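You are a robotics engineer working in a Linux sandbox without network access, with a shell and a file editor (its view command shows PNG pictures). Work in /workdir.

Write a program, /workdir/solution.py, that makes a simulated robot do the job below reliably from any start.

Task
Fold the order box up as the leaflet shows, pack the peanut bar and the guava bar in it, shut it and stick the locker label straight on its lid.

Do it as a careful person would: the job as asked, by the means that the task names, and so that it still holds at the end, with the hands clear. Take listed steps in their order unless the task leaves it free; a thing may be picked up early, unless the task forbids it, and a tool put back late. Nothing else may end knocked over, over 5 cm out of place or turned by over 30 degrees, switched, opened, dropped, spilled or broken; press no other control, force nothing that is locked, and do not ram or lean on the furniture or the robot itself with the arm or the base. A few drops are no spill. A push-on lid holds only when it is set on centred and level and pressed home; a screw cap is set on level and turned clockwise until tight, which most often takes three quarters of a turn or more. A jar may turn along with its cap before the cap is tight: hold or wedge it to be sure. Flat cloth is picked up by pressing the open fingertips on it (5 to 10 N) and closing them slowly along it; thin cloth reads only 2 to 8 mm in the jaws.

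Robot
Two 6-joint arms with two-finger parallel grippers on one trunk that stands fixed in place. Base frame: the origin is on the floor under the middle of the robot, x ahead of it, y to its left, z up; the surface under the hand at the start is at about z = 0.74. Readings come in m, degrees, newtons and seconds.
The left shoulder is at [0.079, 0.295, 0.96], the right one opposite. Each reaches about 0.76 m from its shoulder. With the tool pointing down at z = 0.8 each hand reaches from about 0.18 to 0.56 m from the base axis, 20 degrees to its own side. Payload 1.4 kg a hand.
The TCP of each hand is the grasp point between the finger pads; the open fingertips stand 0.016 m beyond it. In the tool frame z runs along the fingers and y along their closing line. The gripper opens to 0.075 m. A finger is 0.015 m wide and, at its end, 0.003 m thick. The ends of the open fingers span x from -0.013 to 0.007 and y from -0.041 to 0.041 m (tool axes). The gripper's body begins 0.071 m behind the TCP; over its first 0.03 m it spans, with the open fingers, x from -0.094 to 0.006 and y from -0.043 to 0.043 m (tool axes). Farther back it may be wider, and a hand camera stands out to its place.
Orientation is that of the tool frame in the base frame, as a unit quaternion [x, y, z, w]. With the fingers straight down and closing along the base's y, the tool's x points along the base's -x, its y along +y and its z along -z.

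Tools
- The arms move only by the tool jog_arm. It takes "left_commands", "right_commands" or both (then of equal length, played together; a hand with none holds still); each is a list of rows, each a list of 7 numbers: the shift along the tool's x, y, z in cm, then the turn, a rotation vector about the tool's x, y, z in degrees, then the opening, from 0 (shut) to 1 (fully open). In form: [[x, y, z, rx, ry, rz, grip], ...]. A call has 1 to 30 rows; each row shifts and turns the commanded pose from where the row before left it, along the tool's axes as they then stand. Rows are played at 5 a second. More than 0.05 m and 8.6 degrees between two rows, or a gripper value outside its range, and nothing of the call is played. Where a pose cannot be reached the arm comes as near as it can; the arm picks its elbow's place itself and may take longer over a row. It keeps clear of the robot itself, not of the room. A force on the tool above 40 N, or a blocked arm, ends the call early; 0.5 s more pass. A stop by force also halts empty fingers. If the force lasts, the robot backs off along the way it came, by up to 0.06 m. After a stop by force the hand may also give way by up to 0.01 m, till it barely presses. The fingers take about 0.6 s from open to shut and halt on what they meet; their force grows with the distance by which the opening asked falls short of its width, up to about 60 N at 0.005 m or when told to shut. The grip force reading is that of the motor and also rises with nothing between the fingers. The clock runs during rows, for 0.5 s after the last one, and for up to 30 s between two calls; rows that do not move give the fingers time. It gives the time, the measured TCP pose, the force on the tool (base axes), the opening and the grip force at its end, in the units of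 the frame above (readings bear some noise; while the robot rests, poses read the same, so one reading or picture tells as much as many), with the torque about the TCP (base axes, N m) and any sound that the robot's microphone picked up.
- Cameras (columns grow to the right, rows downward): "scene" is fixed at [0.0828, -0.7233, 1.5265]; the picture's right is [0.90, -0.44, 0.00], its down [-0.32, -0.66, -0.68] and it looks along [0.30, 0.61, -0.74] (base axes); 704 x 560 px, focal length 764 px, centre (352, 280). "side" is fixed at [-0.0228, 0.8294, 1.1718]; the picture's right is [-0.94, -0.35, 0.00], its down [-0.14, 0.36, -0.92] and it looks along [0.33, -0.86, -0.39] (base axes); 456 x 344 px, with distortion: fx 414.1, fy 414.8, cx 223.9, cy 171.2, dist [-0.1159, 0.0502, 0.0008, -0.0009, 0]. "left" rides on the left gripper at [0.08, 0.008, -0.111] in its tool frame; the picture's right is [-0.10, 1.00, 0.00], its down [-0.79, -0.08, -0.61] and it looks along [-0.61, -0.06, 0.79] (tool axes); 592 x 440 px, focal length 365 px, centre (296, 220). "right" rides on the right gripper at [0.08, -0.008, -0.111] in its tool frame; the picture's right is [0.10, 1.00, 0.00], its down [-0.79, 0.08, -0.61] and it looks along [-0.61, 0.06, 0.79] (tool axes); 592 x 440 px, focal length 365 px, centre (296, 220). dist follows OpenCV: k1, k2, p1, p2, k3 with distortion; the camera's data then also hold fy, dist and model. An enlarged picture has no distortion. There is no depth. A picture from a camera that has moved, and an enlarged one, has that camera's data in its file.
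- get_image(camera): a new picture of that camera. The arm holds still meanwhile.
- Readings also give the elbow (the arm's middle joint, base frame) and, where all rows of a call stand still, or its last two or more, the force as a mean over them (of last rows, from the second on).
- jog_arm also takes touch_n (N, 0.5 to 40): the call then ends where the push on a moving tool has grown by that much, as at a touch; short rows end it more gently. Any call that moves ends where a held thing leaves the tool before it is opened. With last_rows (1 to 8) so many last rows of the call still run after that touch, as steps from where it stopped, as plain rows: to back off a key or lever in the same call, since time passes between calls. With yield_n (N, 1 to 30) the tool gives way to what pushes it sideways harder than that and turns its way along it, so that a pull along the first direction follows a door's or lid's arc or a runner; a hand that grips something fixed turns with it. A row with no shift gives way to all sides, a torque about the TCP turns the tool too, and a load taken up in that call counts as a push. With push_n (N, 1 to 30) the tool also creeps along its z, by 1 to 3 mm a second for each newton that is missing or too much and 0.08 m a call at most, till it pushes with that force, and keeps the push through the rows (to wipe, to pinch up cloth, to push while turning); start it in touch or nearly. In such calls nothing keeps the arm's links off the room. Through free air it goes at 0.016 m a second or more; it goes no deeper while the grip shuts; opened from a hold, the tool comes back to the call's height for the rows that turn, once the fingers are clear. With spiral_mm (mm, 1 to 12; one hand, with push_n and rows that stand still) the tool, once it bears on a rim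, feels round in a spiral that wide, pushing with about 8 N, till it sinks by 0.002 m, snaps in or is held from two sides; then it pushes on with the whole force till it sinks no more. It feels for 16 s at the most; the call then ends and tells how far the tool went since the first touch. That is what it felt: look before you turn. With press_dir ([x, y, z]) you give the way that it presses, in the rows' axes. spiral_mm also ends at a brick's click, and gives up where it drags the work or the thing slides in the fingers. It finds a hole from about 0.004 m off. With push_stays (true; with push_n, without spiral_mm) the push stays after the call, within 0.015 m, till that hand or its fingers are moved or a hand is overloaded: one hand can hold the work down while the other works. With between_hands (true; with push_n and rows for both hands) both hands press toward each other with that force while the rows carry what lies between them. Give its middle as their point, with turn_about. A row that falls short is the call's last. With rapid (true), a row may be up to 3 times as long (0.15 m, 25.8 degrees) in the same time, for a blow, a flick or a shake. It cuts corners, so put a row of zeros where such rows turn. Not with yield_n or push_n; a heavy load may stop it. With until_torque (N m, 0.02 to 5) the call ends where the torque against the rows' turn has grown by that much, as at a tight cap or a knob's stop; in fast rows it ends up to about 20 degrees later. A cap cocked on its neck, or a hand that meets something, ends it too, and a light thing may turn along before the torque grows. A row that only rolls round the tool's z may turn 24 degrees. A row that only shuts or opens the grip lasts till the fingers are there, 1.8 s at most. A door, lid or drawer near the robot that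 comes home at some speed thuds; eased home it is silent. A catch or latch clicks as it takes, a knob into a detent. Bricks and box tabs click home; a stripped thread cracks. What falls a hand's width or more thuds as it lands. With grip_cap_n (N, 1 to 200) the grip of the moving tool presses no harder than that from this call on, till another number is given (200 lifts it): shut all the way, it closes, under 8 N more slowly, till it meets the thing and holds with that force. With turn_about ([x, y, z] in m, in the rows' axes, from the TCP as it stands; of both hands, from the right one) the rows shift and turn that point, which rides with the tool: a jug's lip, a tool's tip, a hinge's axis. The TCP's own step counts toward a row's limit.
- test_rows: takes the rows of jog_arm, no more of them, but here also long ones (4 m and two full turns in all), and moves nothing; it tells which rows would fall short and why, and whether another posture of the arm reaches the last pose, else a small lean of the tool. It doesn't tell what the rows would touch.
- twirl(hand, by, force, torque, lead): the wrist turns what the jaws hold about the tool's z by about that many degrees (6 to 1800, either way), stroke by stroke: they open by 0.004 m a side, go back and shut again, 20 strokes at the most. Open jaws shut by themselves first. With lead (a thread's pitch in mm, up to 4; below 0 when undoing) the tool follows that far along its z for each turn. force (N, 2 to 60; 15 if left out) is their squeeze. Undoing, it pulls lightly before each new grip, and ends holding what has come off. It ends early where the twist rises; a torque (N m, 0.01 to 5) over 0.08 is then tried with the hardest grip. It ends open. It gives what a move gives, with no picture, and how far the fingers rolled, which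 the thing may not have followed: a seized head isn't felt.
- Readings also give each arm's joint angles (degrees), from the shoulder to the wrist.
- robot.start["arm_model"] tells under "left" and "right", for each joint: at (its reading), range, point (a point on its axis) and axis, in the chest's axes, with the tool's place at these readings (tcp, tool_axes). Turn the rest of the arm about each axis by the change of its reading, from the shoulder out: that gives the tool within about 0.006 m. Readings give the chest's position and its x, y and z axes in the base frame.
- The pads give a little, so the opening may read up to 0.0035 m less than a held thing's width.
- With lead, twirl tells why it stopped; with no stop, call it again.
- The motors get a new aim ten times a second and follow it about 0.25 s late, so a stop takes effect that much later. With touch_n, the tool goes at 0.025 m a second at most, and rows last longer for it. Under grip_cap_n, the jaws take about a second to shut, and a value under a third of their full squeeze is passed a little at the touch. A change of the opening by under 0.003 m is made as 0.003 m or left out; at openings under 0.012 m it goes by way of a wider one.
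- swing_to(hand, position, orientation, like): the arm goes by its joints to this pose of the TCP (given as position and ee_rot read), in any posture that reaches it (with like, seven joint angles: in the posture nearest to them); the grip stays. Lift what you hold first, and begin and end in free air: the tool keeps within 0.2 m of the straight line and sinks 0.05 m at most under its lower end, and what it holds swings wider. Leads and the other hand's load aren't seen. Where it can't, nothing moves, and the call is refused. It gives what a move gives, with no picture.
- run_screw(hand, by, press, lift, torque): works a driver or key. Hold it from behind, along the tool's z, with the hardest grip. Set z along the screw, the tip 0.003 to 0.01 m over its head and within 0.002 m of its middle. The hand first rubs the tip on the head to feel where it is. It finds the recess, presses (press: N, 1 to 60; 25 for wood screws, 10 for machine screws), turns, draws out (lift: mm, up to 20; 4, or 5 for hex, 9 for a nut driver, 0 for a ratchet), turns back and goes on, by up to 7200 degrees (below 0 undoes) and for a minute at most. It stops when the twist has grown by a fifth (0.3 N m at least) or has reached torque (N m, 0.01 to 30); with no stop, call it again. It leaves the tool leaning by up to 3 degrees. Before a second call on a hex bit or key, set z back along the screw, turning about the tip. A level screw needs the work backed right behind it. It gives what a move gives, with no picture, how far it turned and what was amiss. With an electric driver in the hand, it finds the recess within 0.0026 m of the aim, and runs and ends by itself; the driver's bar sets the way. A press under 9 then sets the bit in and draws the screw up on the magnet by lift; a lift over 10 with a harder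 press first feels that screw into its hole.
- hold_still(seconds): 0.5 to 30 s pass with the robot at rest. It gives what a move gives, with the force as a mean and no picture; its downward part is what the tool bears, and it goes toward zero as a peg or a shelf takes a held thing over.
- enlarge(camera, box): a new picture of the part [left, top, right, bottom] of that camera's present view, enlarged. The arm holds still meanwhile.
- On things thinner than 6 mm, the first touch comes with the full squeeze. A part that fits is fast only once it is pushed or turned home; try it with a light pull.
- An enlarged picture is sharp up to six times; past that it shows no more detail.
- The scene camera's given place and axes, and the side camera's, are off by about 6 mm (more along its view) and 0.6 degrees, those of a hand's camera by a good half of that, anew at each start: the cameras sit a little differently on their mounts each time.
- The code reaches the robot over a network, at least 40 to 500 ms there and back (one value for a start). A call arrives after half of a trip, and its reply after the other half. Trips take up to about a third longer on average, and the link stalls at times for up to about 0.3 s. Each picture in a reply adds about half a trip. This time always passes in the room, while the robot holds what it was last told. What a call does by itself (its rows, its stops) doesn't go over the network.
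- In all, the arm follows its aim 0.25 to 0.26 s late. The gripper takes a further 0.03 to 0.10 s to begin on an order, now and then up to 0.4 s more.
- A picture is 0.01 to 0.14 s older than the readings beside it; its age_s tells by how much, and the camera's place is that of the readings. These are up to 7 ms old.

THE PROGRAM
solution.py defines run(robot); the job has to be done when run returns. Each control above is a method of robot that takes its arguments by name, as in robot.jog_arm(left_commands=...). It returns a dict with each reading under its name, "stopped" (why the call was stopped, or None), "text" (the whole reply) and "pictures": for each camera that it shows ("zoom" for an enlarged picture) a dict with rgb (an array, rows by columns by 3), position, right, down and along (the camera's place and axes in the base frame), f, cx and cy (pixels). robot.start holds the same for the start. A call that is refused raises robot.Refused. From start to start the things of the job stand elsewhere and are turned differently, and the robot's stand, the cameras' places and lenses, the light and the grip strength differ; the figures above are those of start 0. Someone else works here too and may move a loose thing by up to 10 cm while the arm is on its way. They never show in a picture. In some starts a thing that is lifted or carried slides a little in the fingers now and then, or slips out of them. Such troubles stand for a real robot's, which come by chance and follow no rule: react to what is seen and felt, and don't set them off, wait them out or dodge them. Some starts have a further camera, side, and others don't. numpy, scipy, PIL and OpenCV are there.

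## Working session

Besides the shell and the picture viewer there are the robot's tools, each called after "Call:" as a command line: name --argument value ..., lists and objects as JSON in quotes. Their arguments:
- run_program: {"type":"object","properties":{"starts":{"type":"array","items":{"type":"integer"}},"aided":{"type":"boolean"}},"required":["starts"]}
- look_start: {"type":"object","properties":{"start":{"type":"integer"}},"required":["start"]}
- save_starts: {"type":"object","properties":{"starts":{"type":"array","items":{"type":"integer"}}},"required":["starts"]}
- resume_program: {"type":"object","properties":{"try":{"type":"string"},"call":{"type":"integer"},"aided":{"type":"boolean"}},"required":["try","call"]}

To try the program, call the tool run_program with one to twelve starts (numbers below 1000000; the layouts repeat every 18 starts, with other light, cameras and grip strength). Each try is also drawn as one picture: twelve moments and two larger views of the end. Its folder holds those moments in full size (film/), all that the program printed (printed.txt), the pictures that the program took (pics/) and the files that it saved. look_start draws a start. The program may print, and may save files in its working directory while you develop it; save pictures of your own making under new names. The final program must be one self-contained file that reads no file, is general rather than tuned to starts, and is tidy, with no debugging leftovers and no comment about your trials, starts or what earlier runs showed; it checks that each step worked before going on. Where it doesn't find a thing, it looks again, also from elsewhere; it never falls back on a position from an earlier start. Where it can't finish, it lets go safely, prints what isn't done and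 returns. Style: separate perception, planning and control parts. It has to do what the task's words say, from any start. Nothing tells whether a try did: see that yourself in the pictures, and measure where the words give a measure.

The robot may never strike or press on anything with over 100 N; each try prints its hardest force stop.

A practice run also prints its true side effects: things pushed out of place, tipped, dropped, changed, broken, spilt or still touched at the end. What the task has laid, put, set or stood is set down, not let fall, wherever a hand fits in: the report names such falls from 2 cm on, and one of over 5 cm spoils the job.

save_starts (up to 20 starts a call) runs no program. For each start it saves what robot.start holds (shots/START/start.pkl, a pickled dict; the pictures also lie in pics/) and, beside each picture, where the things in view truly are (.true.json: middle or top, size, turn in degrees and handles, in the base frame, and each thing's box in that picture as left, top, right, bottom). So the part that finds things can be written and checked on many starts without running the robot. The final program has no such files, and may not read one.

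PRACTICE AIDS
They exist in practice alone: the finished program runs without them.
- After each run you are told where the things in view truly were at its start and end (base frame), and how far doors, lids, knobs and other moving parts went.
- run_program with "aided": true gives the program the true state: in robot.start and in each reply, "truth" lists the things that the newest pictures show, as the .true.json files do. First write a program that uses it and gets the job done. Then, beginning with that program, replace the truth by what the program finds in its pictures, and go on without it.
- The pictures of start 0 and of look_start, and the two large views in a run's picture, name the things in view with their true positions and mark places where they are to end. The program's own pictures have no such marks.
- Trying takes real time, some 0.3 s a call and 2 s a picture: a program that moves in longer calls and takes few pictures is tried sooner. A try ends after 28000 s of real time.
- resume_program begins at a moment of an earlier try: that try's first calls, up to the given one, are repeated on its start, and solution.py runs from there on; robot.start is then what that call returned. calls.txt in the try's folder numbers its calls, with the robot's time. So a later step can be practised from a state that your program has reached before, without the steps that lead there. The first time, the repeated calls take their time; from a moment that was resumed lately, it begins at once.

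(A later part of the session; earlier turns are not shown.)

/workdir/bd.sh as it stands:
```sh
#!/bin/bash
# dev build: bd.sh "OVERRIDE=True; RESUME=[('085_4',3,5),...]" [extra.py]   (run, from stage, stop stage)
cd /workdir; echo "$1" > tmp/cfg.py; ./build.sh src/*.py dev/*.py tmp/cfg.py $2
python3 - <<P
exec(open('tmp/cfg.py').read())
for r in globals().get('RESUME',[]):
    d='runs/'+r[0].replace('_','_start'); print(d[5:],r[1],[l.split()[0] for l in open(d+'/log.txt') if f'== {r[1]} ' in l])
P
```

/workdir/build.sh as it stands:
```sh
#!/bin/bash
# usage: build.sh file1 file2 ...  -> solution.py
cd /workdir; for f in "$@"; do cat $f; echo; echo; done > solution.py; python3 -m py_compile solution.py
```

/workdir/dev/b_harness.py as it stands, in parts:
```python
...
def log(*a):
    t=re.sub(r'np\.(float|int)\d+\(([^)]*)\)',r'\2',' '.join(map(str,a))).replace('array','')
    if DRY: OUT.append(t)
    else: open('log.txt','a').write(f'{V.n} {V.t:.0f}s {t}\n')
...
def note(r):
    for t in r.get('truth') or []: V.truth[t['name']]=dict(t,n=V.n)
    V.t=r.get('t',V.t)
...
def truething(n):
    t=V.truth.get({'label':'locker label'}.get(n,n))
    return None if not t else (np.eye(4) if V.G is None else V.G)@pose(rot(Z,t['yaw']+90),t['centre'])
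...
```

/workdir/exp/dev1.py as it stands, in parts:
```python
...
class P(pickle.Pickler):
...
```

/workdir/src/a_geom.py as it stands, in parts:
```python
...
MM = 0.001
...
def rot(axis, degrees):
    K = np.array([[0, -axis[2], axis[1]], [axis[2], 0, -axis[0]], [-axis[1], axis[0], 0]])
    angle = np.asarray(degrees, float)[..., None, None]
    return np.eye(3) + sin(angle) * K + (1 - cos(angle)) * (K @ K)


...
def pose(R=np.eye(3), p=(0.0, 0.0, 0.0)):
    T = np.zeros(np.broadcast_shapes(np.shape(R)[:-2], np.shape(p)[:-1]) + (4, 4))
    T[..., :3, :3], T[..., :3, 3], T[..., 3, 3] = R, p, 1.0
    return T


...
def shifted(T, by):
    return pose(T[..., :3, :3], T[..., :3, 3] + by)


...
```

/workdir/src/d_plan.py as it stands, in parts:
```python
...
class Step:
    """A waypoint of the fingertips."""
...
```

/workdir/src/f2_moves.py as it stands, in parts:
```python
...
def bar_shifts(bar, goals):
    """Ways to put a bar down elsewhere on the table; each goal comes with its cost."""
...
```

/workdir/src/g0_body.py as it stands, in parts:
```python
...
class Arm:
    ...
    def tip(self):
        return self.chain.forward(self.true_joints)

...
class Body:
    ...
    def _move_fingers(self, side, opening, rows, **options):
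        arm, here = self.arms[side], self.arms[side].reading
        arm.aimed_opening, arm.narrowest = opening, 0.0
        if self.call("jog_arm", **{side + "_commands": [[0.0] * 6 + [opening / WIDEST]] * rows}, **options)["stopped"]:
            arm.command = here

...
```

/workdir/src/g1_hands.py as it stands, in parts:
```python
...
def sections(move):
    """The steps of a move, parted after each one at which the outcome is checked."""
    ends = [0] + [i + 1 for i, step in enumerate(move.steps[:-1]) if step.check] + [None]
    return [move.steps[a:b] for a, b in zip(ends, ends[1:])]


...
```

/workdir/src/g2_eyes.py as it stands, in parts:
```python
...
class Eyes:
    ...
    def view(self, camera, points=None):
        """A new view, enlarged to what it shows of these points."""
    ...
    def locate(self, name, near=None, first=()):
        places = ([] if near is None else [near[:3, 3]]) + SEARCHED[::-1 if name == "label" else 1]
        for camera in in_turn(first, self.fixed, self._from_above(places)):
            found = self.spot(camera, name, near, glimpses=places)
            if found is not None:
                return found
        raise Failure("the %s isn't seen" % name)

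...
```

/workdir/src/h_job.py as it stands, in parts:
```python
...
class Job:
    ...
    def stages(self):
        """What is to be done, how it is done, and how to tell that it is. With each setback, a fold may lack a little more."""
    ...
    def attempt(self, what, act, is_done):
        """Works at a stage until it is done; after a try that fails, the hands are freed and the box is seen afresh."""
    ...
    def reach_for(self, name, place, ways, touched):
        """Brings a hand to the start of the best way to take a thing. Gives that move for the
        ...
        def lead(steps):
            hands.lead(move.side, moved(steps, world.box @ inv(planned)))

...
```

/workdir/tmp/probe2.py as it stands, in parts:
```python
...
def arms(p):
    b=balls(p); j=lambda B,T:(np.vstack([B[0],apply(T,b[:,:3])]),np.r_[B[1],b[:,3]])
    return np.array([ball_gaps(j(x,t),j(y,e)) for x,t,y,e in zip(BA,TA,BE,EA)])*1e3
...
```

Call:
run_program --starts '[131,110]' --aided true

```text
start 131: the program ran to its end; ended at 184 s after 394 calls; force stops 0; side effects: none; picture: runs/114_start131/film.png
truly, at the start (base frame, m): order box middle [0.343, 0.112, 0.741], turned -90.0 degrees; peanut bar middle [0.304, 0.381, 0.748], turned -28.0 degrees; order box inside top [0.347, 0.112, 0.743], turned -90.0 degrees; guava bar middle [0.4, 0.425, 0.748], turned -176.0 degrees; locker label middle [0.49, -0.283, 0.815], turned -78.0 degrees; order box right front ear middle [0.259, -0.003, 0.741], turned to -0.0 degrees (shut 90.0, open 0.0); order box left inner wall middle [0.341, 0.299, 0.741], turned to 0.0 degrees (shut 90.0, open 0.0); order box left wall top middle [0.341, 0.267, 0.741], turned to 0.0 degrees (shut 90.0, open 0.0); order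 box right outer wall middle [0.344, -0.01, 0.741], turned to -0.0 degrees (shut 90.0, open 0.0); order box left outer wall middle [0.342, 0.235, 0.741], turned to -0.0 degrees (shut 90.0, open 0.0); order box right wall top middle [0.344, -0.043, 0.741], turned to 0.0 degrees (shut 90.0, open 0.0); order box front wall middle [0.257, 0.112, 0.741], turned to 0.0 degrees (shut 90.0, open 0.0); order box left front ear middle [0.258, 0.226, 0.741], turned to -0.0 degrees (shut 90.0, open 0.0); order box right inner wall middle [0.344, -0.074, 0.741], turned to 0.0 degrees (shut 90.0, open 0.0); order box left back ear middle [0.426, 0.228, 0.741], turned to 0.0 degrees (shut 90.0, open 0.0); order box right back ear middle [0.428, -0.002, 0.741], turned to 0.0 degrees (shut 90.0, open 0.0)
truly, at the end (base frame, m): order box middle [0.343, 0.112, 0.741], turned -90.0 degrees; peanut bar middle [0.304, 0.381, 0.748], turned -28.0 degrees; order box inside top [0.347, 0.112, 0.743], turned -90.0 degrees; guava bar middle [0.399, 0.425, 0.748], turned -175.0 degrees; locker label middle [0.49, -0.283, 0.815], turned -78.0 degrees; order box left inner wall middle [0.341, 0.299, 0.741], turned to 0.0 degrees (shut 90.0, open 0.0); order box left wall top middle [0.341, 0.267, 0.741], turned to 0.0 degrees (shut 90.0, open 0.0); order box left outer wall middle [0.342, 0.235, 0.741], turned to -0.0 degrees (shut 90.0, open 0.0); order box left back ear middle [0.426, 0.228, 0.741], turned to 0.0 degrees (shut 90.0, open 0.0); order box left lid wing middle [0.512, 0.217, 0.741], turned to 0.0 degrees (shut 90.0, open 0.0); label feeder middle [0.549, -0.271, 0.777], turned -78.0 degrees; order box left front ear middle [0.258, 0.226, 0.741], turned to -0.0 degrees (shut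 90.0, open 0.0); order box right inner wall middle [0.344, -0.074, 0.741], turned to 0.0 degrees (shut 90.0, open 0.0); order box right wall top middle [0.344, -0.043, 0.741], turned to 0.0 degrees (shut 90.0, open 0.0); order box right outer wall middle [0.344, -0.01, 0.741], turned to -0.0 degrees (shut 90.0, open 0.0); order box back wall middle [0.428, 0.113, 0.741], turned to -0.0 degrees (shut 90.0, open 0.0)
truly, parts that move: order box right front ear turns from 90 (shut) to 0 (open) degrees: -0 at the start, -0 to -0 on the way, -0 at the end; order box left inner wall turns from 90 (shut) to 0 (open) degrees: 0 at the start, 0 to 0 on the way, 0 at the end; order box left wall top turns from 90 (shut) to 0 (open) degrees: 0 at the start, 0 to 0 on the way, 0 at the end; order box right outer wall turns from 90 (shut) to 0 (open) degrees: -0 at the start, -0 to -0 on the way, -0 at the end; order box left outer wall turns from 90 (shut) to 0 (open) degrees: -0 at the start, -0 to -0 on the way, -0 at the end; order box right wall top turns from 90 (shut) to 0 (open) degrees: 0 at the start, 0 to 0 on the way, 0 at the end; order box front wall turns from 90 (shut) to 0 (open) degrees: 0 at the start, 0 to 0 on the way, 0 at the end; order box left front ear turns from 90 (shut) to 0 (open) degrees: -0 at the start, -0 to -0 on the way, -0 at the end

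start 110: the program ran to its end; ended at 176 s after 392 calls; force stops 0; side effects: none; picture: runs/114_start110/film.png
truly, at the start (base frame, m): order box middle [0.505, -0.015, 0.741], turned 50.0 degrees; peanut bar middle [0.351, 0.287, 0.748], turned -108.0 degrees; order box inside top [0.502, -0.013, 0.743], turned 50.0 degrees; guava bar middle [0.509, 0.317, 0.748], turned 155.0 degrees; locker label middle [0.495, -0.291, 0.815], turned -90.0 degrees; order box left back ear middle [0.367, -0.049, 0.741], turned to 0.0 degrees (shut 90.0, open 0.0); order box tuck flap middle [0.314, 0.146, 0.741], turned to -0.0 degrees (shut 90.0, open 0.0); order box left lid wing middle [0.308, 0.016, 0.741], turned to 0.0 degrees (shut 90.0, open 0.0); order box right lid wing middle [0.441, 0.174, 0.741], turned to 0.0 degrees (shut 90.0, open 0.0); order box left wall top middle [0.405, -0.134, 0.741], turned to 0.0 degrees (shut 90.0, open 0.0); order box lid middle [0.376, 0.094, 0.741], turned to -0.0 degrees (shut 90.0, open 0.0); order box left inner wall middle [0.385, -0.158, 0.741], turned to 0.0 degrees (shut 90.0, open 0.0); order box left outer wall middle [0.426, -0.109, 0.741], turned to -0.0 degrees (shut 90.0, open 0.0); order box back wall middle [0.44, 0.04, 0.741], turned to -0.0 degrees (shut 90.0, open 0.0); order box right back ear middle [0.515, 0.127, 0.741], turned to 0.0 degrees (shut 90.0, open 0.0); order box left front ear middle [0.495, -0.157, 0.741], turned to -0.0 degrees (shut 90.0, open 0.0)
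truly, at the end (base frame, m): order box middle [0.505, -0.015, 0.741], turned 50.0 degrees; peanut bar middle [0.351, 0.287, 0.748], turned -108.0 degrees; order box inside top [0.502, -0.013, 0.743], turned 50.0 degrees; guava bar middle [0.51, 0.317, 0.748], turned 155.0 degrees; locker label middle [0.495, -0.291, 0.815], turned -90.0 degrees; order box right lid wing middle [0.441, 0.174, 0.741], turned to 0.0 degrees (shut 90.0, open 0.0); order box right back ear middle [0.515, 0.127, 0.741], turned to 0.0 degrees (shut 90.0, open 0.0); order box left inner wall middle [0.385, -0.158, 0.741], turned to 0.0 degrees (shut 90.0, open 0.0); order box right inner wall middle [0.625, 0.127, 0.741], turned to 0.0 degrees (shut 90.0, open 0.0); order box right wall top middle [0.605, 0.103, 0.741], turned to 0.0 degrees (shut 90.0, open 0.0); order box left wall top middle [0.405, -0.134, 0.741], turned to 0.0 degrees (shut 90.0, open 0.0); order box right outer wall middle [0.584, 0.078, 0.741], turned to -0.0 degrees (shut 90.0, open 0.0); order box left outer wall middle [0.426, -0.109, 0.741], turned to -0.0 degrees (shut 90.0, open 0.0); order box left front ear middle [0.495, -0.157, 0.741], turned to -0.0 degrees (shut 90.0, open 0.0); label feeder middle [0.555, -0.291, 0.777], turned -90.0 degrees; order box lid middle [0.376, 0.094, 0.741], turned to -0.0 degrees (shut 90.0, open 0.0)
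truly, parts that move: order box left back ear turns from 90 (shut) to 0 (open) degrees: 0 at the start, 0 to 0 on the way, 0 at the end; order box tuck flap turns from 90 (shut) to 0 (open) degrees: -0 at the start, -0 to -0 on the way, -0 at the end; order box left lid wing turns from 90 (shut) to 0 (open) degrees: 0 at the start, 0 to 0 on the way, 0 at the end; order box right lid wing turns from 90 (shut) to 0 (open) degrees: 0 at the start, 0 to 0 on the way, 0 at the end; order box left wall top turns from 90 (shut) to 0 (open) degrees: 0 at the start, 0 to 0 on the way, 0 at the end; order box lid turns from 90 (shut) to 0 (open) degrees: -0 at the start, -0 to -0 on the way, -0 at the end; order box left inner wall turns from 90 (shut) to 0 (open) degrees: 0 at the start, 0 to 0 on the way, 0 at the end; order box left outer wall turns from 90 (shut) to 0 (open) degrees: -0 at the start, -0 to -0 on the way, -0 at the end
```

```bash
cd /workdir && grep -hE " [TCX] |EXC" runs/114_start*/log.txt | cut -d' ' -f3- | sed 's/ age.*//' | cut -c1-200
```

```text
T '4.85 times; it has an f, cx and cy of its own'
C [(398.5, 69.9), (306.0, 62.1), (226.0, 55.1)] [ 0.086 35.767]
X 56.0 55.9/0.2(1.2) 56.1 56.1 56.1 56.1 56.1 56.1 56.1 56.1 56.1 56.1 56.1 56.1 56.1 > 55.9/0.1 dt0.15
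X 49.6 49.7/5.3!(1.7) 49.9 49.9 49.9 49.9 49.9 49.9 49.9 49.9 49.9 49.9 49.9 49.9 49.9 > 49.7/5.1 dt0.14
X 50.5 49.4/6.4(1.3) 49.7 49.7 49.7 49.7 49.7 49.7 49.7 49.7 49.7 49.7 49.7 49.7 49.7 > 49.4/5.6 dt0.14
X 49.6 49.4/6.5!(1.2) 49.6 49.6 49.6 49.6 49.6 49.6 49.6 49.6 49.6 49.6 49.6 49.6 49.6 > 49.4/6.4 dt0.14
X 51.2 51.3/1.6(1.2) 51.5 51.5 51.5 51.5 51.5 51.5 51.5 51.5 51.5 51.5 51.5 51.5 51.5 > 51.3/1.3 dt0.14
X 56.0 55.9/0.0(1.3) 56.1 56.1 56.1 56.1 56.1 56.1 56.1 56.1 56.1 56.1 56.1 56.1 56.1 > 55.9/0.2 dt0.13
X 49.6 49.1/7.3!(1.1) 49.4 49.4 49.4 49.4 49.4 49.4 49.4 49.4 49.4 49.4 49.4 49.4 49.4 > 49.1/7.3 dt0.14
X 50.5 50.5/2.7!(1.6) 50.8 50.8 50.8 50.8 50.8 50.8 50.8 50.8 50.8 50.8 50.8 50.8 50.8 > 50.5/2.7 dt0.13
X 49.6 49.7/5.2!(1.1) 50.0 50.0 50.0 50.0 49.9 49.9 49.9 50.0 50.0 50.0 50.0 50.0 50.0 > 49.7/5.0 dt0.14
X 51.2 50.0/4.6(0.8) 50.2 50.2 50.2 50.2 50.2 50.2 50.2 50.2 50.2 50.2 50.2 50.2 50.2 > 50.0/5.0 dt0.14
X 56.0 55.9/0.0(0.8) 56.0 56.0 56.0 56.0 56.0 56.0 56.0 56.0 56.0 56.0 56.0 56.0 56.0 > 55.9/0.0 dt0.14
X 49.6 49.7/5.3(0.8) 49.9 49.9 49.9 49.9 49.9 49.9 49.9 49.9 49.9 49.9 49.9 49.9 49.9 > 49.7/5.5 dt0.14
X 50.5 49.7/5.0(1.2) 50.0 50.0 50.0 50.0 50.0 50.0 50.0 50.0 50.0 50.0 50.0 50.0 50.0 > 49.7/5.1 dt0.14
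X 49.6 49.7/5.0(0.8) 50.0 50.0 50.0 50.0 50.0 50.0 50.0 50.0 50.0 50.0 50.0 50.0 50.0 > 49.7/5.8 dt0.14
X 51.2 49.7/4.7(1.3) 50.1 50.1 50.1 50.1 50.1 50.1 50.1 50.1 50.1 50.1 50.1 50.1 50.1 > 49.7/4.8 dt0.14
X 56.0 55.9/0.1(0.8) 55.9 55.9 55.9 55.9 55.9 55.9 55.9 55.9 55.9 55.9 55.9 55.9 55.9 > 55.9/0.0 dt0.14
X 49.6 49.7/5.3!(1.1) 50.0 50.0 50.0 50.0 50.0 50.0 50.0 50.0 50.0 50.0 50.0 50.0 50.0 > 49.7/5.3 dt0.14
X 50.5 49.4/6.2(1.3) 49.8 49.8 49.8 49.8 49.8 49.8 49.8 49.8 49.8 49.8 49.8 49.8 49.7 > 49.4/5.9 dt0.14
X 49.6 49.1/7.3(0.8) 49.5 49.5 49.5 49.5 49.5 49.5 49.5 49.5 49.5 49.5 49.5 49.5 49.5 > 49.1/6.9 dt0.14
X 51.2 51.3/1.8(0.8) 51.5 51.5 51.5 51.5 51.5 51.5 51.5 51.5 51.5 51.5 51.5 51.5 51.5 > 51.3/0.8 dt0.13
T '4.85 times; it has an f, cx and cy of its own'
C [(402.5, 69.9), (314.0, 62.1), (236.5, 55.0)] [ 0.09  33.832]
X 56.0 55.9/0.1(1.2) 56.0 56.0 56.0 56.0 56.0 56.0 56.0 56.0 56.0 56.0 56.0 56.0 56.0 > 55.9/0.0 dt0.14
X 49.6 49.0/6.2(1.3) 49.3 49.3 49.3 49.3 49.3 49.3 49.3 49.3 49.3 49.3 49.3 49.3 49.3 > 49.0/6.4 dt0.14
X 50.5 50.6/2.3!(1.5) 50.7 50.7 50.7 50.7 50.7 50.7 50.6 50.6 50.6 50.6 50.6 50.6 50.6 > 50.6/2.9 dt0.14
X 49.6 49.0/6.1!(1.1) 49.3 49.3 49.3 49.3 49.3 49.3 49.3 49.3 49.3 49.3 49.3 49.3 49.3 > 49.0/6.6 dt0.14
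X 51.2 51.3/1.8(1.3) 51.5 51.6 51.6 51.6 51.5 51.6 51.6 51.6 51.6 51.6 51.6 51.6 51.6 > 51.3/2.7 dt0.14
X 56.0 55.9/0.2(1.3) 56.0 56.0 56.0 56.0 56.0 56.0 56.0 56.0 56.0 56.0 56.0 56.0 56.0 > 55.9/0.0 dt0.14
X 49.6 49.5/4.6!(1.1) 49.7 49.7 49.7 49.7 49.7 49.7 49.7 49.7 49.7 49.7 49.7 49.7 49.7 > 49.5/5.1 dt0.14
X 50.5 50.6/2.7(1.3) 50.7 50.7 50.7 50.7 50.7 50.7 50.7 50.7 50.7 50.7 50.6 50.6 50.6 > 50.6/2.5 dt0.13
X 49.6 49.5/5.8!(1.1) 49.6 49.6 49.6 49.6 49.6 49.6 49.6 49.6 49.6 49.6 49.6 49.6 49.6 > 49.5/5.3 dt0.13
X 51.2 51.5/2.7(1.3) 51.6 51.6 51.6 51.6 51.6 51.6 51.6 51.6 51.5 51.6 51.6 51.5 51.6 > 51.3/2.3 dt0.15
X 56.0 55.9/0.1(1.3) 56.0 56.0 56.0 56.0 56.0 56.0 56.0 56.0 56.0 56.0 56.0 56.0 56.0 > 55.9/0.0 dt0.14
X 49.6 49.0/6.3(1.3) 49.3 49.3 49.3 49.3 49.3 49.3 49.3 49.3 49.3 49.3 49.3 49.3 49.3 > 49.0/6.0 dt0.14
X 50.5 50.6/2.2(1.3) 50.7 50.7 50.7 50.7 50.7 50.7 50.7 50.7 50.7 50.7 50.7 50.7 50.7 > 50.6/2.6 dt0.14
X 49.6 49.0/6.5!(1.1) 49.3 49.3 49.3 49.3 49.3 49.3 49.3 49.3 49.3 49.3 49.3 49.3 49.3 > 49.0/6.3 dt0.15
X 51.2 51.5/2.2(1.3) 51.6 51.6 51.6 51.6 51.6 51.6 51.5 51.6 51.6 51.6 51.6 51.6 51.6 > 51.5/2.4 dt0.14
X 56.0 55.9/0.1(1.3) 56.0 56.0 56.0 56.0 56.0 56.0 56.0 56.0 56.0 56.0 56.0 56.0 56.0 > 55.9/0.0 dt0.13
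X 49.6 49.5/5.7(0.8) 49.7 49.7 49.7 49.7 49.7 49.7 49.7 49.7 49.7 49.7 49.7 49.7 49.7 > 49.5/4.7 dt0.15
X 50.5 49.7/4.8(1.3) 49.8 49.8 49.8 49.8 49.8 49.8 49.8 49.8 49.8 49.8 49.8 49.8 49.8 > 49.7/4.5 dt0.14
X 49.6 49.5/4.6!(1.1) 49.7 49.7 49.7 49.7 49.7 49.7 49.7 49.7 49.7 49.7 49.7 49.7 49.7 > 49.5/4.6 dt0.13
X 51.2 51.3/2.3(0.8) 51.6 51.5 51.6 51.6 51.6 51.6 51.6 51.6 51.6 51.6 51.6 51.6 51.6 > 51.3/1.8 dt0.16
```

```bash
cd /workdir; cat > exp/e66.py <<'E'
def main(job):
    job.attempt(*job.stages()[0]); V.stage=0; w,h=job.world,job.hands; b=h.body; R=np.random.default_rng(V.key)
    def ways(bar):
        m=bar_shifts(bar,[(0,bar)]); return [replace(x,cost=x.cost+3*(x.note[0]!=(-30,0))) for x in m]
    for name,plan in (('peanut bar',((50.3,50),(50.0,30),(50.6,30),(49.7,20))),('guava bar',((49.7,40),(50.0,30),(50.3,30)))):
        try:
            for _ in range(3):
                move,w.bars[name]=job.reach_for(name,w.bars[name],ways,[name]); taking,laying=sections(move); side=move.side; a=h.arms[side]
                h.lead(side,taking[:3]); job.eyes.view(side)
                if np.linalg.norm((truething(name)-w.bars[name])[:2,3])<.009: break
                h.lead(side,taking[1::-1]); w.bars[name]=job.eyes.locate(name,w.bars[name])
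        except Failure as e: log('X skip',name,e); continue
        dead=False
        for ask,n in plan:
            o=[]
            for i in range(n):
                h.lead(side,[Step(shifted(taking[2].tip@pose(rot(Z,R.uniform(-1,1)),(0,R.uniform(-.003,.003),0)),R.uniform(-.001,.004)*Z),.064)])
                b._move_fingers(side,.0535,1); p=a.opening*1e3; b._move_fingers(side,.058,1); c=a.command; t=V.t; b._move_fingers(side,ask*MM,2); st=c is not a.command
                o.append('%.1f:%.1f/%.1f%s(%.1f)'%(p,a.opening*1e3,a.grip,'!'*st,V.t-t))
                if a.grip<.5: dead=True; break
            log('X',name[0],move.note[0][0],ask,' '.join(o))
            if dead: break
        b._move_fingers(side,.075,2); h.lead(side,taking[1::-1])
E
./bd.sh "TRIES=3" exp/e66.py; cat > tmp/gy.py <<'E'
import re,glob,sys,numpy as np
for d in sorted(glob.glob(f'runs/{sys.argv[1]}_*')):
    print(d)
    for l in open(d+'/log.txt'):
        if 'EXC' in l or ' X skip' in l: print(l[:300])
        if ' X ' not in l or 'skip' in l: continue
        n,lean,ask,*T=l.split(' X ')[1].split(); P=np.array([[float(x) for x in re.findall(r'[\d.]+',t)] for t in T]); ok=P[P[:,2]>=.5]
        print('  ',n,lean,ask,'n',len(T),'!',sum('!' in t for t in T),'pre>=%.1f'%P[:,0].min(),*(['o %.1f..%.1f'%(ok[:,1].min(),ok[:,1].max()),'F %.1f %.1f %.1f'%tuple(np.percentile(ok[:,2],[0,50,100])),'tmax',ok[:,3].max()] if len(ok) else []),'DENT '+T[-1] if P[-1,2]<.5 else '')
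E
```

```text
(no output)
```

Call:
run_program --starts '[131,128,110,116,126]' --aided true

```text
start 131: the program ran to its end; ended at 558 s after 491 calls; force stops 0; side effects: ob candy broken; ob guava broken; picture: runs/115_start131/film.png
truly, at the start (base frame, m): order box middle [0.343, 0.112, 0.741], turned -90.0 degrees; peanut bar middle [0.304, 0.381, 0.748], turned -28.0 degrees; order box inside top [0.347, 0.112, 0.743], turned -90.0 degrees; guava bar middle [0.4, 0.425, 0.748], turned -176.0 degrees; locker label middle [0.49, -0.283, 0.815], turned -78.0 degrees; order box right front ear middle [0.259, -0.003, 0.741], turned to -0.0 degrees (shut 90.0, open 0.0); order box left inner wall middle [0.341, 0.299, 0.741], turned to 0.0 degrees (shut 90.0, open 0.0); order box left wall top middle [0.341, 0.267, 0.741], turned to 0.0 degrees (shut 90.0, open 0.0); order box right outer wall middle [0.344, -0.01, 0.741], turned to -0.0 degrees (shut 90.0, open 0.0); order box left outer wall middle [0.342, 0.235, 0.741], turned to -0.0 degrees (shut 90.0, open 0.0); order box right wall top middle [0.344, -0.043, 0.741], turned to 0.0 degrees (shut 90.0, open 0.0); order box front wall middle [0.257, 0.112, 0.741], turned to 0.0 degrees (shut 90.0, open 0.0); order box left front ear middle [0.258, 0.226, 0.741], turned to -0.0 degrees (shut 90.0, open 0.0); order box right inner wall middle [0.344, -0.074, 0.741], turned to 0.0 degrees (shut 90.0, open 0.0); order box left back ear middle [0.426, 0.228, 0.741], turned to 0.0 degrees (shut 90.0, open 0.0); order box right back ear middle [0.428, -0.002, 0.741], turned to 0.0 degrees (shut 90.0, open 0.0)
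truly, at the end (base frame, m): order box middle [0.343, 0.112, 0.741], turned -90.0 degrees; peanut bar middle [0.307, 0.385, 0.748], turned -29.0 degrees; order box inside top [0.347, 0.112, 0.743], turned -90.0 degrees; guava bar middle [0.401, 0.414, 0.748], turned -176.0 degrees; locker label middle [0.49, -0.283, 0.815], turned -78.0 degrees; order box left inner wall middle [0.341, 0.299, 0.741], turned to 0.0 degrees (shut 90.0, open 0.0); order box left wall top middle [0.341, 0.267, 0.741], turned to 0.0 degrees (shut 90.0, open 0.0); order box left back ear middle [0.426, 0.228, 0.741], turned to 0.0 degrees (shut 90.0, open 0.0); order box left outer wall middle [0.342, 0.235, 0.741], turned to -0.0 degrees (shut 90.0, open 0.0); label feeder middle [0.549, -0.271, 0.777], turned -78.0 degrees; order box left lid wing middle [0.512, 0.217, 0.741], turned to 0.0 degrees (shut 90.0, open 0.0); order box left front ear middle [0.258, 0.226, 0.741], turned to -0.0 degrees (shut 90.0, open 0.0); order box right inner wall middle [0.344, -0.074, 0.741], turned to 0.0 degrees (shut 90.0, open 0.0); order box right wall top middle [0.344, -0.043, 0.741], turned to 0.0 degrees (shut 90.0, open 0.0); order box right outer wall middle [0.344, -0.01, 0.741], turned to -0.0 degrees (shut 90.0, open 0.0); order box right back ear middle [0.428, -0.002, 0.741], turned to 0.0 degrees (shut 90.0, open 0.0)
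truly, parts that move: order box right front ear turns from 90 (shut) to 0 (open) degrees: -0 at the start, -0 to -0 on the way, -0 at the end; order box left inner wall turns from 90 (shut) to 0 (open) degrees: 0 at the start, 0 to 0 on the way, 0 at the end; order box left wall top turns from 90 (shut) to 0 (open) degrees: 0 at the start, 0 to 0 on the way, 0 at the end; order box right outer wall turns from 90 (shut) to 0 (open) degrees: -0 at the start, -0 to -0 on the way, -0 at the end; order box left outer wall turns from 90 (shut) to 0 (open) degrees: -0 at the start, -0 to -0 on the way, -0 at the end; order box right wall top turns from 90 (shut) to 0 (open) degrees: 0 at the start, 0 to 0 on the way, 0 at the end; order box front wall turns from 90 (shut) to 0 (open) degrees: 0 at the start, 0 to 0 on the way, 0 at the end; order box left front ear turns from 90 (shut) to 0 (open) degrees: -0 at the start, -0 to -0 on the way, -0 at the end

start 128: the program ran to its end; ended at 709 s after 613 calls; force stops 0; side effects: ob guava broken; picture: runs/115_start128/film.png
truly, at the start (base frame, m): order box middle [0.505, -0.015, 0.741], turned 50.0 degrees; peanut bar middle [0.351, 0.287, 0.748], turned -108.0 degrees; order box inside top [0.502, -0.013, 0.743], turned 50.0 degrees; guava bar middle [0.509, 0.317, 0.748], turned 155.0 degrees; locker label middle [0.495, -0.291, 0.815], turned -90.0 degrees; order box left back ear middle [0.367, -0.049, 0.741], turned to 0.0 degrees (shut 90.0, open 0.0); order box left lid wing middle [0.308, 0.016, 0.741], turned to 0.0 degrees (shut 90.0, open 0.0); order box left wall top middle [0.405, -0.134, 0.741], turned to 0.0 degrees (shut 90.0, open 0.0); order box left inner wall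 middle [0.385, -0.158, 0.741], turned to 0.0 degrees (shut 90.0, open 0.0); order box left outer wall middle [0.426, -0.109, 0.741], turned to -0.0 degrees (shut 90.0, open 0.0); order box tuck flap middle [0.314, 0.146, 0.741], turned to -0.0 degrees (shut 90.0, open 0.0); order box back wall middle [0.44, 0.04, 0.741], turned to -0.0 degrees (shut 90.0, open 0.0); order box lid middle [0.376, 0.094, 0.741], turned to -0.0 degrees (shut 90.0, open 0.0); order box left front ear middle [0.495, -0.157, 0.741], turned to -0.0 degrees (shut 90.0, open 0.0); order box right lid wing middle [0.441, 0.174, 0.741], turned to 0.0 degrees (shut 90.0, open 0.0); order box front wall middle [0.57, -0.07, 0.741], turned to 0.0 degrees (shut 90.0, open 0.0)
truly, at the end (base frame, m): order box middle [0.505, -0.015, 0.741], turned 50.0 degrees; peanut bar middle [0.356, 0.284, 0.748], turned -108.0 degrees; order box inside top [0.502, -0.013, 0.743], turned 50.0 degrees; guava bar middle [0.517, 0.349, 0.748], turned 157.0 degrees; locker label middle [0.495, -0.291, 0.815], turned -90.0 degrees; order box right lid wing middle [0.441, 0.174, 0.741], turned to 0.0 degrees (shut 90.0, open 0.0); order box right back ear middle [0.515, 0.127, 0.741], turned to 0.0 degrees (shut 90.0, open 0.0); order box right inner wall middle [0.625, 0.128, 0.741], turned to 0.0 degrees (shut 90.0, open 0.0); order box left inner wall middle [0.385, -0.158, 0.741], turned to 0.0 degrees (shut 90.0, open 0.0); order box right wall top middle [0.605, 0.103, 0.741], turned to 0.0 degrees (shut 90.0, open 0.0); order box lid middle [0.376, 0.094, 0.741], turned to -0.0 degrees (shut 90.0, open 0.0); order box tuck flap middle [0.314, 0.146, 0.741], turned to -0.0 degrees (shut 90.0, open 0.0);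 order box right outer wall middle [0.584, 0.079, 0.741], turned to -0.0 degrees (shut 90.0, open 0.0); order box left wall top middle [0.405, -0.134, 0.741], turned to 0.0 degrees (shut 90.0, open 0.0); order box left outer wall middle [0.426, -0.109, 0.741], turned to -0.0 degrees (shut 90.0, open 0.0); label feeder middle [0.555, -0.291, 0.777], turned -90.0 degrees
truly, parts that move: order box left back ear turns from 90 (shut) to 0 (open) degrees: 0 at the start, 0 to 0 on the way, 0 at the end; order box left lid wing turns from 90 (shut) to 0 (open) degrees: 0 at the start, 0 to 0 on the way, 0 at the end; order box left wall top turns from 90 (shut) to 0 (open) degrees: 0 at the start, 0 to 0 on the way, 0 at the end; order box left inner wall turns from 90 (shut) to 0 (open) degrees: 0 at the start, 0 to 0 on the way, 0 at the end; order box left outer wall turns from 90 (shut) to 0 (open) degrees: -0 at the start, -0 to -0 on the way, -0 at the end; order box tuck flap turns from 90 (shut) to 0 (open) degrees: -0 at the start, -0 to -0 on the way, -0 at the end; order box back wall turns from 90 (shut) to 0 (open) degrees: -0 at the start, -0 to -0 on the way, -0 at the end; order box lid turns from 90 (shut) to 0 (open) degrees: -0 at the start, -0 to -0 on the way, -0 at the end

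start 110: the program ran to its end; ended at 395 s after 360 calls; force stops 0; side effects: ob guava broken; picture: runs/115_start110/film.png
truly, at the start (base frame, m): order box middle [0.505, -0.015, 0.741], turned 50.0 degrees; peanut bar middle [0.351, 0.287, 0.748], turned -108.0 degrees; order box inside top [0.502, -0.013, 0.743], turned 50.0 degrees; guava bar middle [0.509, 0.317, 0.748], turned 155.0 degrees; locker label middle [0.495, -0.291, 0.815], turned -90.0 degrees; order box left back ear middle [0.367, -0.049, 0.741], turned to 0.0 degrees (shut 90.0, open 0.0); order box tuck flap middle [0.314, 0.146, 0.741], turned to -0.0 degrees (shut 90.0, open 0.0); order box left lid wing middle [0.308, 0.016, 0.741], turned to 0.0 degrees (shut 90.0, open 0.0); order box right lid wing middle [0.441, 0.174, 0.741], turned to 0.0 degrees (shut 90.0, open 0.0); order box left wall top middle [0.405, -0.134, 0.741], turned to 0.0 degrees (shut 90.0, open 0.0); order box lid middle [0.376, 0.094, 0.741], turned to -0.0 degrees (shut 90.0, open 0.0); order box left inner wall middle [0.385, -0.158, 0.741], turned to 0.0 degrees (shut 90.0, open 0.0); order box left outer wall middle [0.426, -0.109, 0.741], turned to -0.0 degrees (shut 90.0, open 0.0); order box back wall middle [0.44, 0.04, 0.741], turned to -0.0 degrees (shut 90.0, open 0.0); order box right back ear middle [0.515, 0.127, 0.741], turned to 0.0 degrees (shut 90.0, open 0.0); order box left front ear middle [0.495, -0.157, 0.741], turned to -0.0 degrees (shut 90.0, open 0.0)
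truly, at the end (base frame, m): order box middle [0.505, -0.015, 0.741], turned 50.0 degrees; peanut bar middle [0.355, 0.292, 0.748], turned -109.0 degrees; order box inside top [0.502, -0.013, 0.743], turned 50.0 degrees; guava bar middle [0.511, 0.323, 0.748], turned 156.0 degrees; locker label middle [0.495, -0.291, 0.815], turned -90.0 degrees; order box right lid wing middle [0.441, 0.174, 0.741], turned to 0.0 degrees (shut 90.0, open 0.0); order box right back ear middle [0.515, 0.127, 0.741], turned to 0.0 degrees (shut 90.0, open 0.0); order box right inner wall middle [0.625, 0.127, 0.741], turned to 0.0 degrees (shut 90.0, open 0.0); order box left inner wall middle [0.385, -0.158, 0.741], turned to 0.0 degrees (shut 90.0, open 0.0); order box right wall top middle [0.605, 0.103, 0.741], turned to 0.0 degrees (shut 90.0, open 0.0); order box lid middle [0.376, 0.094, 0.741], turned to -0.0 degrees (shut 90.0, open 0.0); order box right outer wall middle [0.584, 0.078, 0.741], turned to -0.0 degrees (shut 90.0, open 0.0); order box left wall top middle [0.405, -0.134, 0.741], turned to 0.0 degrees (shut 90.0, open 0.0); order box tuck flap middle [0.314, 0.146, 0.741], turned to -0.0 degrees (shut 90.0, open 0.0); order box left outer wall middle [0.426, -0.109, 0.741], turned to -0.0 degrees (shut 90.0, open 0.0); order box left front ear middle [0.495, -0.157, 0.741], turned to -0.0 degrees (shut 90.0, open 0.0)
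truly, parts that move: order box left back ear turns from 90 (shut) to 0 (open) degrees: 0 at the start, 0 to 0 on the way, 0 at the end; order box tuck flap turns from 90 (shut) to 0 (open) degrees: -0 at the start, -0 to -0 on the way, -0 at the end; order box left lid wing turns from 90 (shut) to 0 (open) degrees: 0 at the start, 0 to 0 on the way, 0 at the end; order box right lid wing turns from 90 (shut) to 0 (open) degrees: 0 at the start, 0 to 0 on the way, 0 at the end; order box left wall top turns from 90 (shut) to 0 (open) degrees: 0 at the start, 0 to 0 on the way, 0 at the end; order box lid turns from 90 (shut) to 0 (open) degrees: -0 at the start, -0 to -0 on the way, -0 at the end; order box left inner wall turns from 90 (shut) to 0 (open) degrees: 0 at the start, 0 to 0 on the way, 0 at the end; order box left outer wall turns from 90 (shut) to 0 (open) degrees: -0 at the start, -0 to -0 on the way, -0 at the end

start 116: the program ran to its end; ended at 869 s after 595 calls; force stops 0; side effects: none; picture: runs/115_start116/film.png
truly, at the start (base frame, m): order box middle [0.255, 0.04, 0.741], turned -97.0 degrees; peanut bar middle [0.293, 0.349, 0.748], turned -24.0 degrees; order box inside top [0.259, 0.039, 0.743], turned -97.0 degrees; guava bar middle [0.476, 0.243, 0.748], turned 57.0 degrees; locker label middle [0.448, -0.336, 0.815], turned -70.0 degrees; order box left inner wall middle [0.278, 0.225, 0.741], turned to 0.0 degrees (shut 90.0, open 0.0); order box left wall top middle [0.274, 0.193, 0.741], turned to 0.0 degrees (shut 90.0, open 0.0); order box right outer wall middle [0.24, -0.082, 0.741], turned to -0.0 degrees (shut 90.0, open 0.0); order box right back ear middle [0.324, -0.085, 0.741],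 turned to 0.0 degrees (shut 90.0, open 0.0); order box left outer wall middle [0.27, 0.161, 0.741], turned to -0.0 degrees (shut 90.0, open 0.0); order box right wall top middle [0.236, -0.114, 0.741], turned to 0.0 degrees (shut 90.0, open 0.0); order box left back ear middle [0.353, 0.143, 0.741], turned to 0.0 degrees (shut 90.0, open 0.0); order box back wall middle [0.34, 0.029, 0.741], turned to -0.0 degrees (shut 90.0, open 0.0); order box right inner wall middle [0.232, -0.146, 0.741], turned to 0.0 degrees (shut 90.0, open 0.0); order box right front ear middle [0.157, -0.064, 0.741], turned to -0.0 degrees (shut 90.0, open 0.0); order box left front ear middle [0.186, 0.164, 0.741], turned to -0.0 degrees (shut 90.0, open 0.0)
truly, at the end (base frame, m): order box middle [0.255, 0.04, 0.741], turned -97.0 degrees; peanut bar middle [0.295, 0.356, 0.748], turned -22.0 degrees; order box inside top [0.259, 0.039, 0.743], turned -97.0 degrees; guava bar middle [0.512, 0.22, 0.748], turned 55.0 degrees; locker label middle [0.448, -0.336, 0.815], turned -70.0 degrees; order box left lid wing middle [0.437, 0.121, 0.741], turned to 0.0 degrees (shut 90.0, open 0.0); order box left back ear middle [0.353, 0.143, 0.741], turned to 0.0 degrees (shut 90.0, open 0.0); order box left inner wall middle [0.278, 0.225, 0.741], turned to 0.0 degrees (shut 90.0, open 0.0); order box left wall top middle [0.274, 0.193, 0.741], turned to 0.0 degrees (shut 90.0, open 0.0); order box right inner wall middle [0.232, -0.146, 0.741], turned to 0.0 degrees (shut 90.0, open 0.0); order box left outer wall middle [0.27, 0.161, 0.741], turned to -0.0 degrees (shut 90.0, open 0.0); order box right wall top middle [0.236, -0.114, 0.741], turned to 0.0 degrees (shut 90.0, open 0.0);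 order box right outer wall middle [0.24, -0.082, 0.741], turned to -0.0 degrees (shut 90.0, open 0.0); order box right back ear middle [0.324, -0.085, 0.741], turned to 0.0 degrees (shut 90.0, open 0.0); order box right front ear middle [0.157, -0.064, 0.741], turned to -0.0 degrees (shut 90.0, open 0.0); order box lid middle [0.423, 0.019, 0.741], turned to -0.0 degrees (shut 90.0, open 0.0)
truly, parts that move: order box left inner wall turns from 90 (shut) to 0 (open) degrees: 0 at the start, 0 to 0 on the way, 0 at the end; order box left wall top turns from 90 (shut) to 0 (open) degrees: 0 at the start, 0 to 0 on the way, 0 at the end; order box right outer wall turns from 90 (shut) to 0 (open) degrees: -0 at the start, -0 to -0 on the way, -0 at the end; order box right back ear turns from 90 (shut) to 0 (open) degrees: 0 at the start, 0 to 0 on the way, 0 at the end; order box left outer wall turns from 90 (shut) to 0 (open) degrees: -0 at the start, -0 to -0 on the way, -0 at the end; order box right wall top turns from 90 (shut) to 0 (open) degrees: 0 at the start, 0 to 0 on the way, 0 at the end; order box left back ear turns from 90 (shut) to 0 (open) degrees: 0 at the start, 0 to 0 on the way, 0 at the end; order box back wall turns from 90 (shut) to 0 (open) degrees: -0 at the start, -0 to -0 on the way, -0 at the end

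start 126: the program ran to its end; ended at 709 s after 557 calls; force stops 0; side effects: ob candy broken; ob guava broken; picture: runs/115_start126/film.png
truly, at the start (base frame, m): order box middle [0.346, 0.009, 0.741], turned -71.0 degrees; peanut bar middle [0.411, 0.255, 0.748], turned 12.0 degrees; order box inside top [0.35, 0.01, 0.743], turned -71.0 degrees; guava bar middle [0.297, 0.344, 0.748], turned -157.0 degrees; locker label middle [0.269, -0.398, 0.815], turned -74.0 degrees; order box right front ear middle [0.303, -0.127, 0.741], turned to -0.0 degrees (shut 90.0, open 0.0); order box left inner wall middle [0.286, 0.185, 0.741], turned to 0.0 degrees (shut 90.0, open 0.0); order box left wall top middle [0.296, 0.155, 0.741], turned to 0.0 degrees (shut 90.0, open 0.0); order box right outer wall middle [0.386, -0.107, 0.741], turned to -0.0 degrees (shut 90.0, open 0.0); order box left back ear middle [0.389, 0.144, 0.741], turned to 0.0 degrees (shut 90.0, open 0.0); order box right wall top middle [0.396, -0.138, 0.741], turned to 0.0 degrees (shut 90.0, open 0.0); order box left outer wall middle [0.306, 0.124, 0.741], turned to -0.0 degrees (shut 90.0, open 0.0); order box front wall middle [0.265, -0.019, 0.741], turned to 0.0 degrees (shut 90.0, open 0.0); order box right inner wall middle [0.406, -0.168, 0.741], turned to 0.0 degrees (shut 90.0, open 0.0); order box left lid wing middle [0.474, 0.161, 0.741], turned to 0.0 degrees (shut 90.0, open 0.0); order box right back ear middle [0.463, -0.073, 0.741], turned to 0.0 degrees (shut 90.0, open 0.0)
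truly, at the end (base frame, m): order box middle [0.346, 0.009, 0.741], turned -71.0 degrees; peanut bar middle [0.409, 0.242, 0.748], turned 12.0 degrees; order box inside top [0.35, 0.01, 0.743], turned -71.0 degrees; guava bar middle [0.301, 0.316, 0.748], turned -157.0 degrees; locker label middle [0.269, -0.398, 0.815], turned -74.0 degrees; order box left inner wall middle [0.286, 0.185, 0.741], turned to 0.0 degrees (shut 90.0, open 0.0); label feeder middle [0.326, -0.382, 0.777], turned -74.0 degrees; order box right inner wall middle [0.406, -0.168, 0.741], turned to 0.0 degrees (shut 90.0, open 0.0); order box right wall top middle [0.396, -0.138, 0.741], turned to 0.0 degrees (shut 90.0, open 0.0); order box left wall top middle [0.296, 0.155, 0.741], turned to 0.0 degrees (shut 90.0, open 0.0); order box right outer wall middle [0.386, -0.107, 0.741], turned to -0.0 degrees (shut 90.0, open 0.0); order box right front ear middle [0.303, -0.127, 0.741], turned to -0.0 degrees (shut 90.0, open 0.0); order box left outer wall middle [0.306, 0.124, 0.741], turned to -0.0 degrees (shut 90.0, open 0.0); order box left back ear middle [0.389, 0.144, 0.741], turned to 0.0 degrees (shut 90.0, open 0.0); order box right back ear middle [0.463, -0.073, 0.741], turned to 0.0 degrees (shut 90.0, open 0.0); order box left lid wing middle [0.474, 0.161, 0.741], turned to 0.0 degrees (shut 90.0, open 0.0)
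truly, parts that move: order box right front ear turns from 90 (shut) to 0 (open) degrees: -0 at the start, -0 to -0 on the way, -0 at the end; order box left inner wall turns from 90 (shut) to 0 (open) degrees: 0 at the start, 0 to 0 on the way, 0 at the end; order box left wall top turns from 90 (shut) to 0 (open) degrees: 0 at the start, 0 to 0 on the way, 0 at the end; order box right outer wall turns from 90 (shut) to 0 (open) degrees: -0 at the start, -0 to -0 on the way, -0 at the end; order box left back ear turns from 90 (shut) to 0 (open) degrees: 0 at the start, 0 to 0 on the way, 0 at the end; order box right wall top turns from 90 (shut) to 0 (open) degrees: 0 at the start, 0 to 0 on the way, 0 at the end; order box left outer wall turns from 90 (shut) to 0 (open) degrees: -0 at the start, -0 to -0 on the way, -0 at the end; order box front wall turns from 90 (shut) to 0 (open) degrees: 0 at the start, 0 to 0 on the way, 0 at the end
```

```bash
cd /workdir && python3 tmp/gy.py 115
```

```text
runs/115_start110
   p 0 50.3 n 40 ! 16 pre>=52.9 o 49.7..50.8 F 3.2 6.4 8.0 tmax 1.9 DENT 53.7:50.2/0.1!(1.7)
   g -30 49.7 n 29 ! 16 pre>=52.9 o 49.1..50.2 F 3.0 4.9 7.2 tmax 1.7 DENT 53.2:49.7/0.0!(1.3)
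runs/115_start116
   p -30 50.3 n 33 ! 14 pre>=53.0 o 45.2..50.7 F 2.9 6.3 24.9 tmax 2.1 DENT 53.0:49.9/0.1(1.5)
   g -30 49.7 n 40 ! 17 pre>=53.0 o 49.1..50.3 F 2.8 4.4 6.5 tmax 2.0 
   g -30 50.0 n 30 ! 18 pre>=53.0 o 48.8..50.3 F 2.9 5.2 10.0 tmax 2.0 
   g -30 50.3 n 25 ! 10 pre>=53.4 o 49.5..51.1 F 2.4 5.2 6.3 tmax 1.9 DENT 53.4:50.7/0.1(1.5)
runs/115_start126
   p -30 50.3 n 50 ! 34 pre>=53.1 o 49.2..50.8 F 3.6 7.7 12.5 tmax 2.0 
   p -30 50.0 n 8 ! 3 pre>=53.5 o 49.8..50.5 F 4.6 5.3 8.2 tmax 1.8 DENT 53.5:50.2/0.1!(1.3)
   g -30 49.7 n 40 ! 27 pre>=53.1 o 48.8..50.2 F 3.6 6.5 8.9 tmax 1.8 
   g -30 50.0 n 18 ! 9 pre>=53.1 o 48.5..50.5 F 3.1 5.4 11.2 tmax 1.8 DENT 53.5:49.8/0.2!(1.3)
runs/115_start128
   p 0 50.3 n 50 ! 19 pre>=53.1 o 49.8..50.8 F 2.7 6.5 8.4 tmax 1.8 
   p 0 50.0 n 5 ! 2 pre>=53.5 o 49.8..50.5 F 3.9 4.3 7.1 tmax 1.6 DENT 53.5:50.0/0.0!(1.2)
   g -30 49.7 n 40 ! 18 pre>=53.1 o 49.1..50.3 F 3.2 4.5 6.5 tmax 1.7 
   g -30 50.0 n 30 ! 18 pre>=53.3 o 49.3..50.5 F 2.9 5.1 6.4 tmax 1.7 
   g -30 50.3 n 10 ! 8 pre>=53.1 o 49.4..50.5 F 2.8 5.4 5.9 tmax 1.7 DENT 53.6:50.8/0.0!(1.7)
runs/115_start131
   p -30 50.3 n 22 ! 13 pre>=52.9 o 49.7..50.6 F 2.8 6.5 7.2 tmax 1.5 DENT 53.8:50.6/0.1!(1.1)
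   g 0 49.7 n 40 ! 25 pre>=52.9 o 49.0..50.4 F 3.0 5.1 6.6 tmax 1.7 
   g 0 50.0 n 30 ! 19 pre>=53.1 o 49.0..50.4 F 2.6 4.8 7.1 tmax 1.9 
   g 0 50.3 n 10 ! 3 pre>=53.4 o 49.2..49.9 F 4.5 5.0 5.6 tmax 1.5 DENT 53.4:50.6/0.0(1.9)
```

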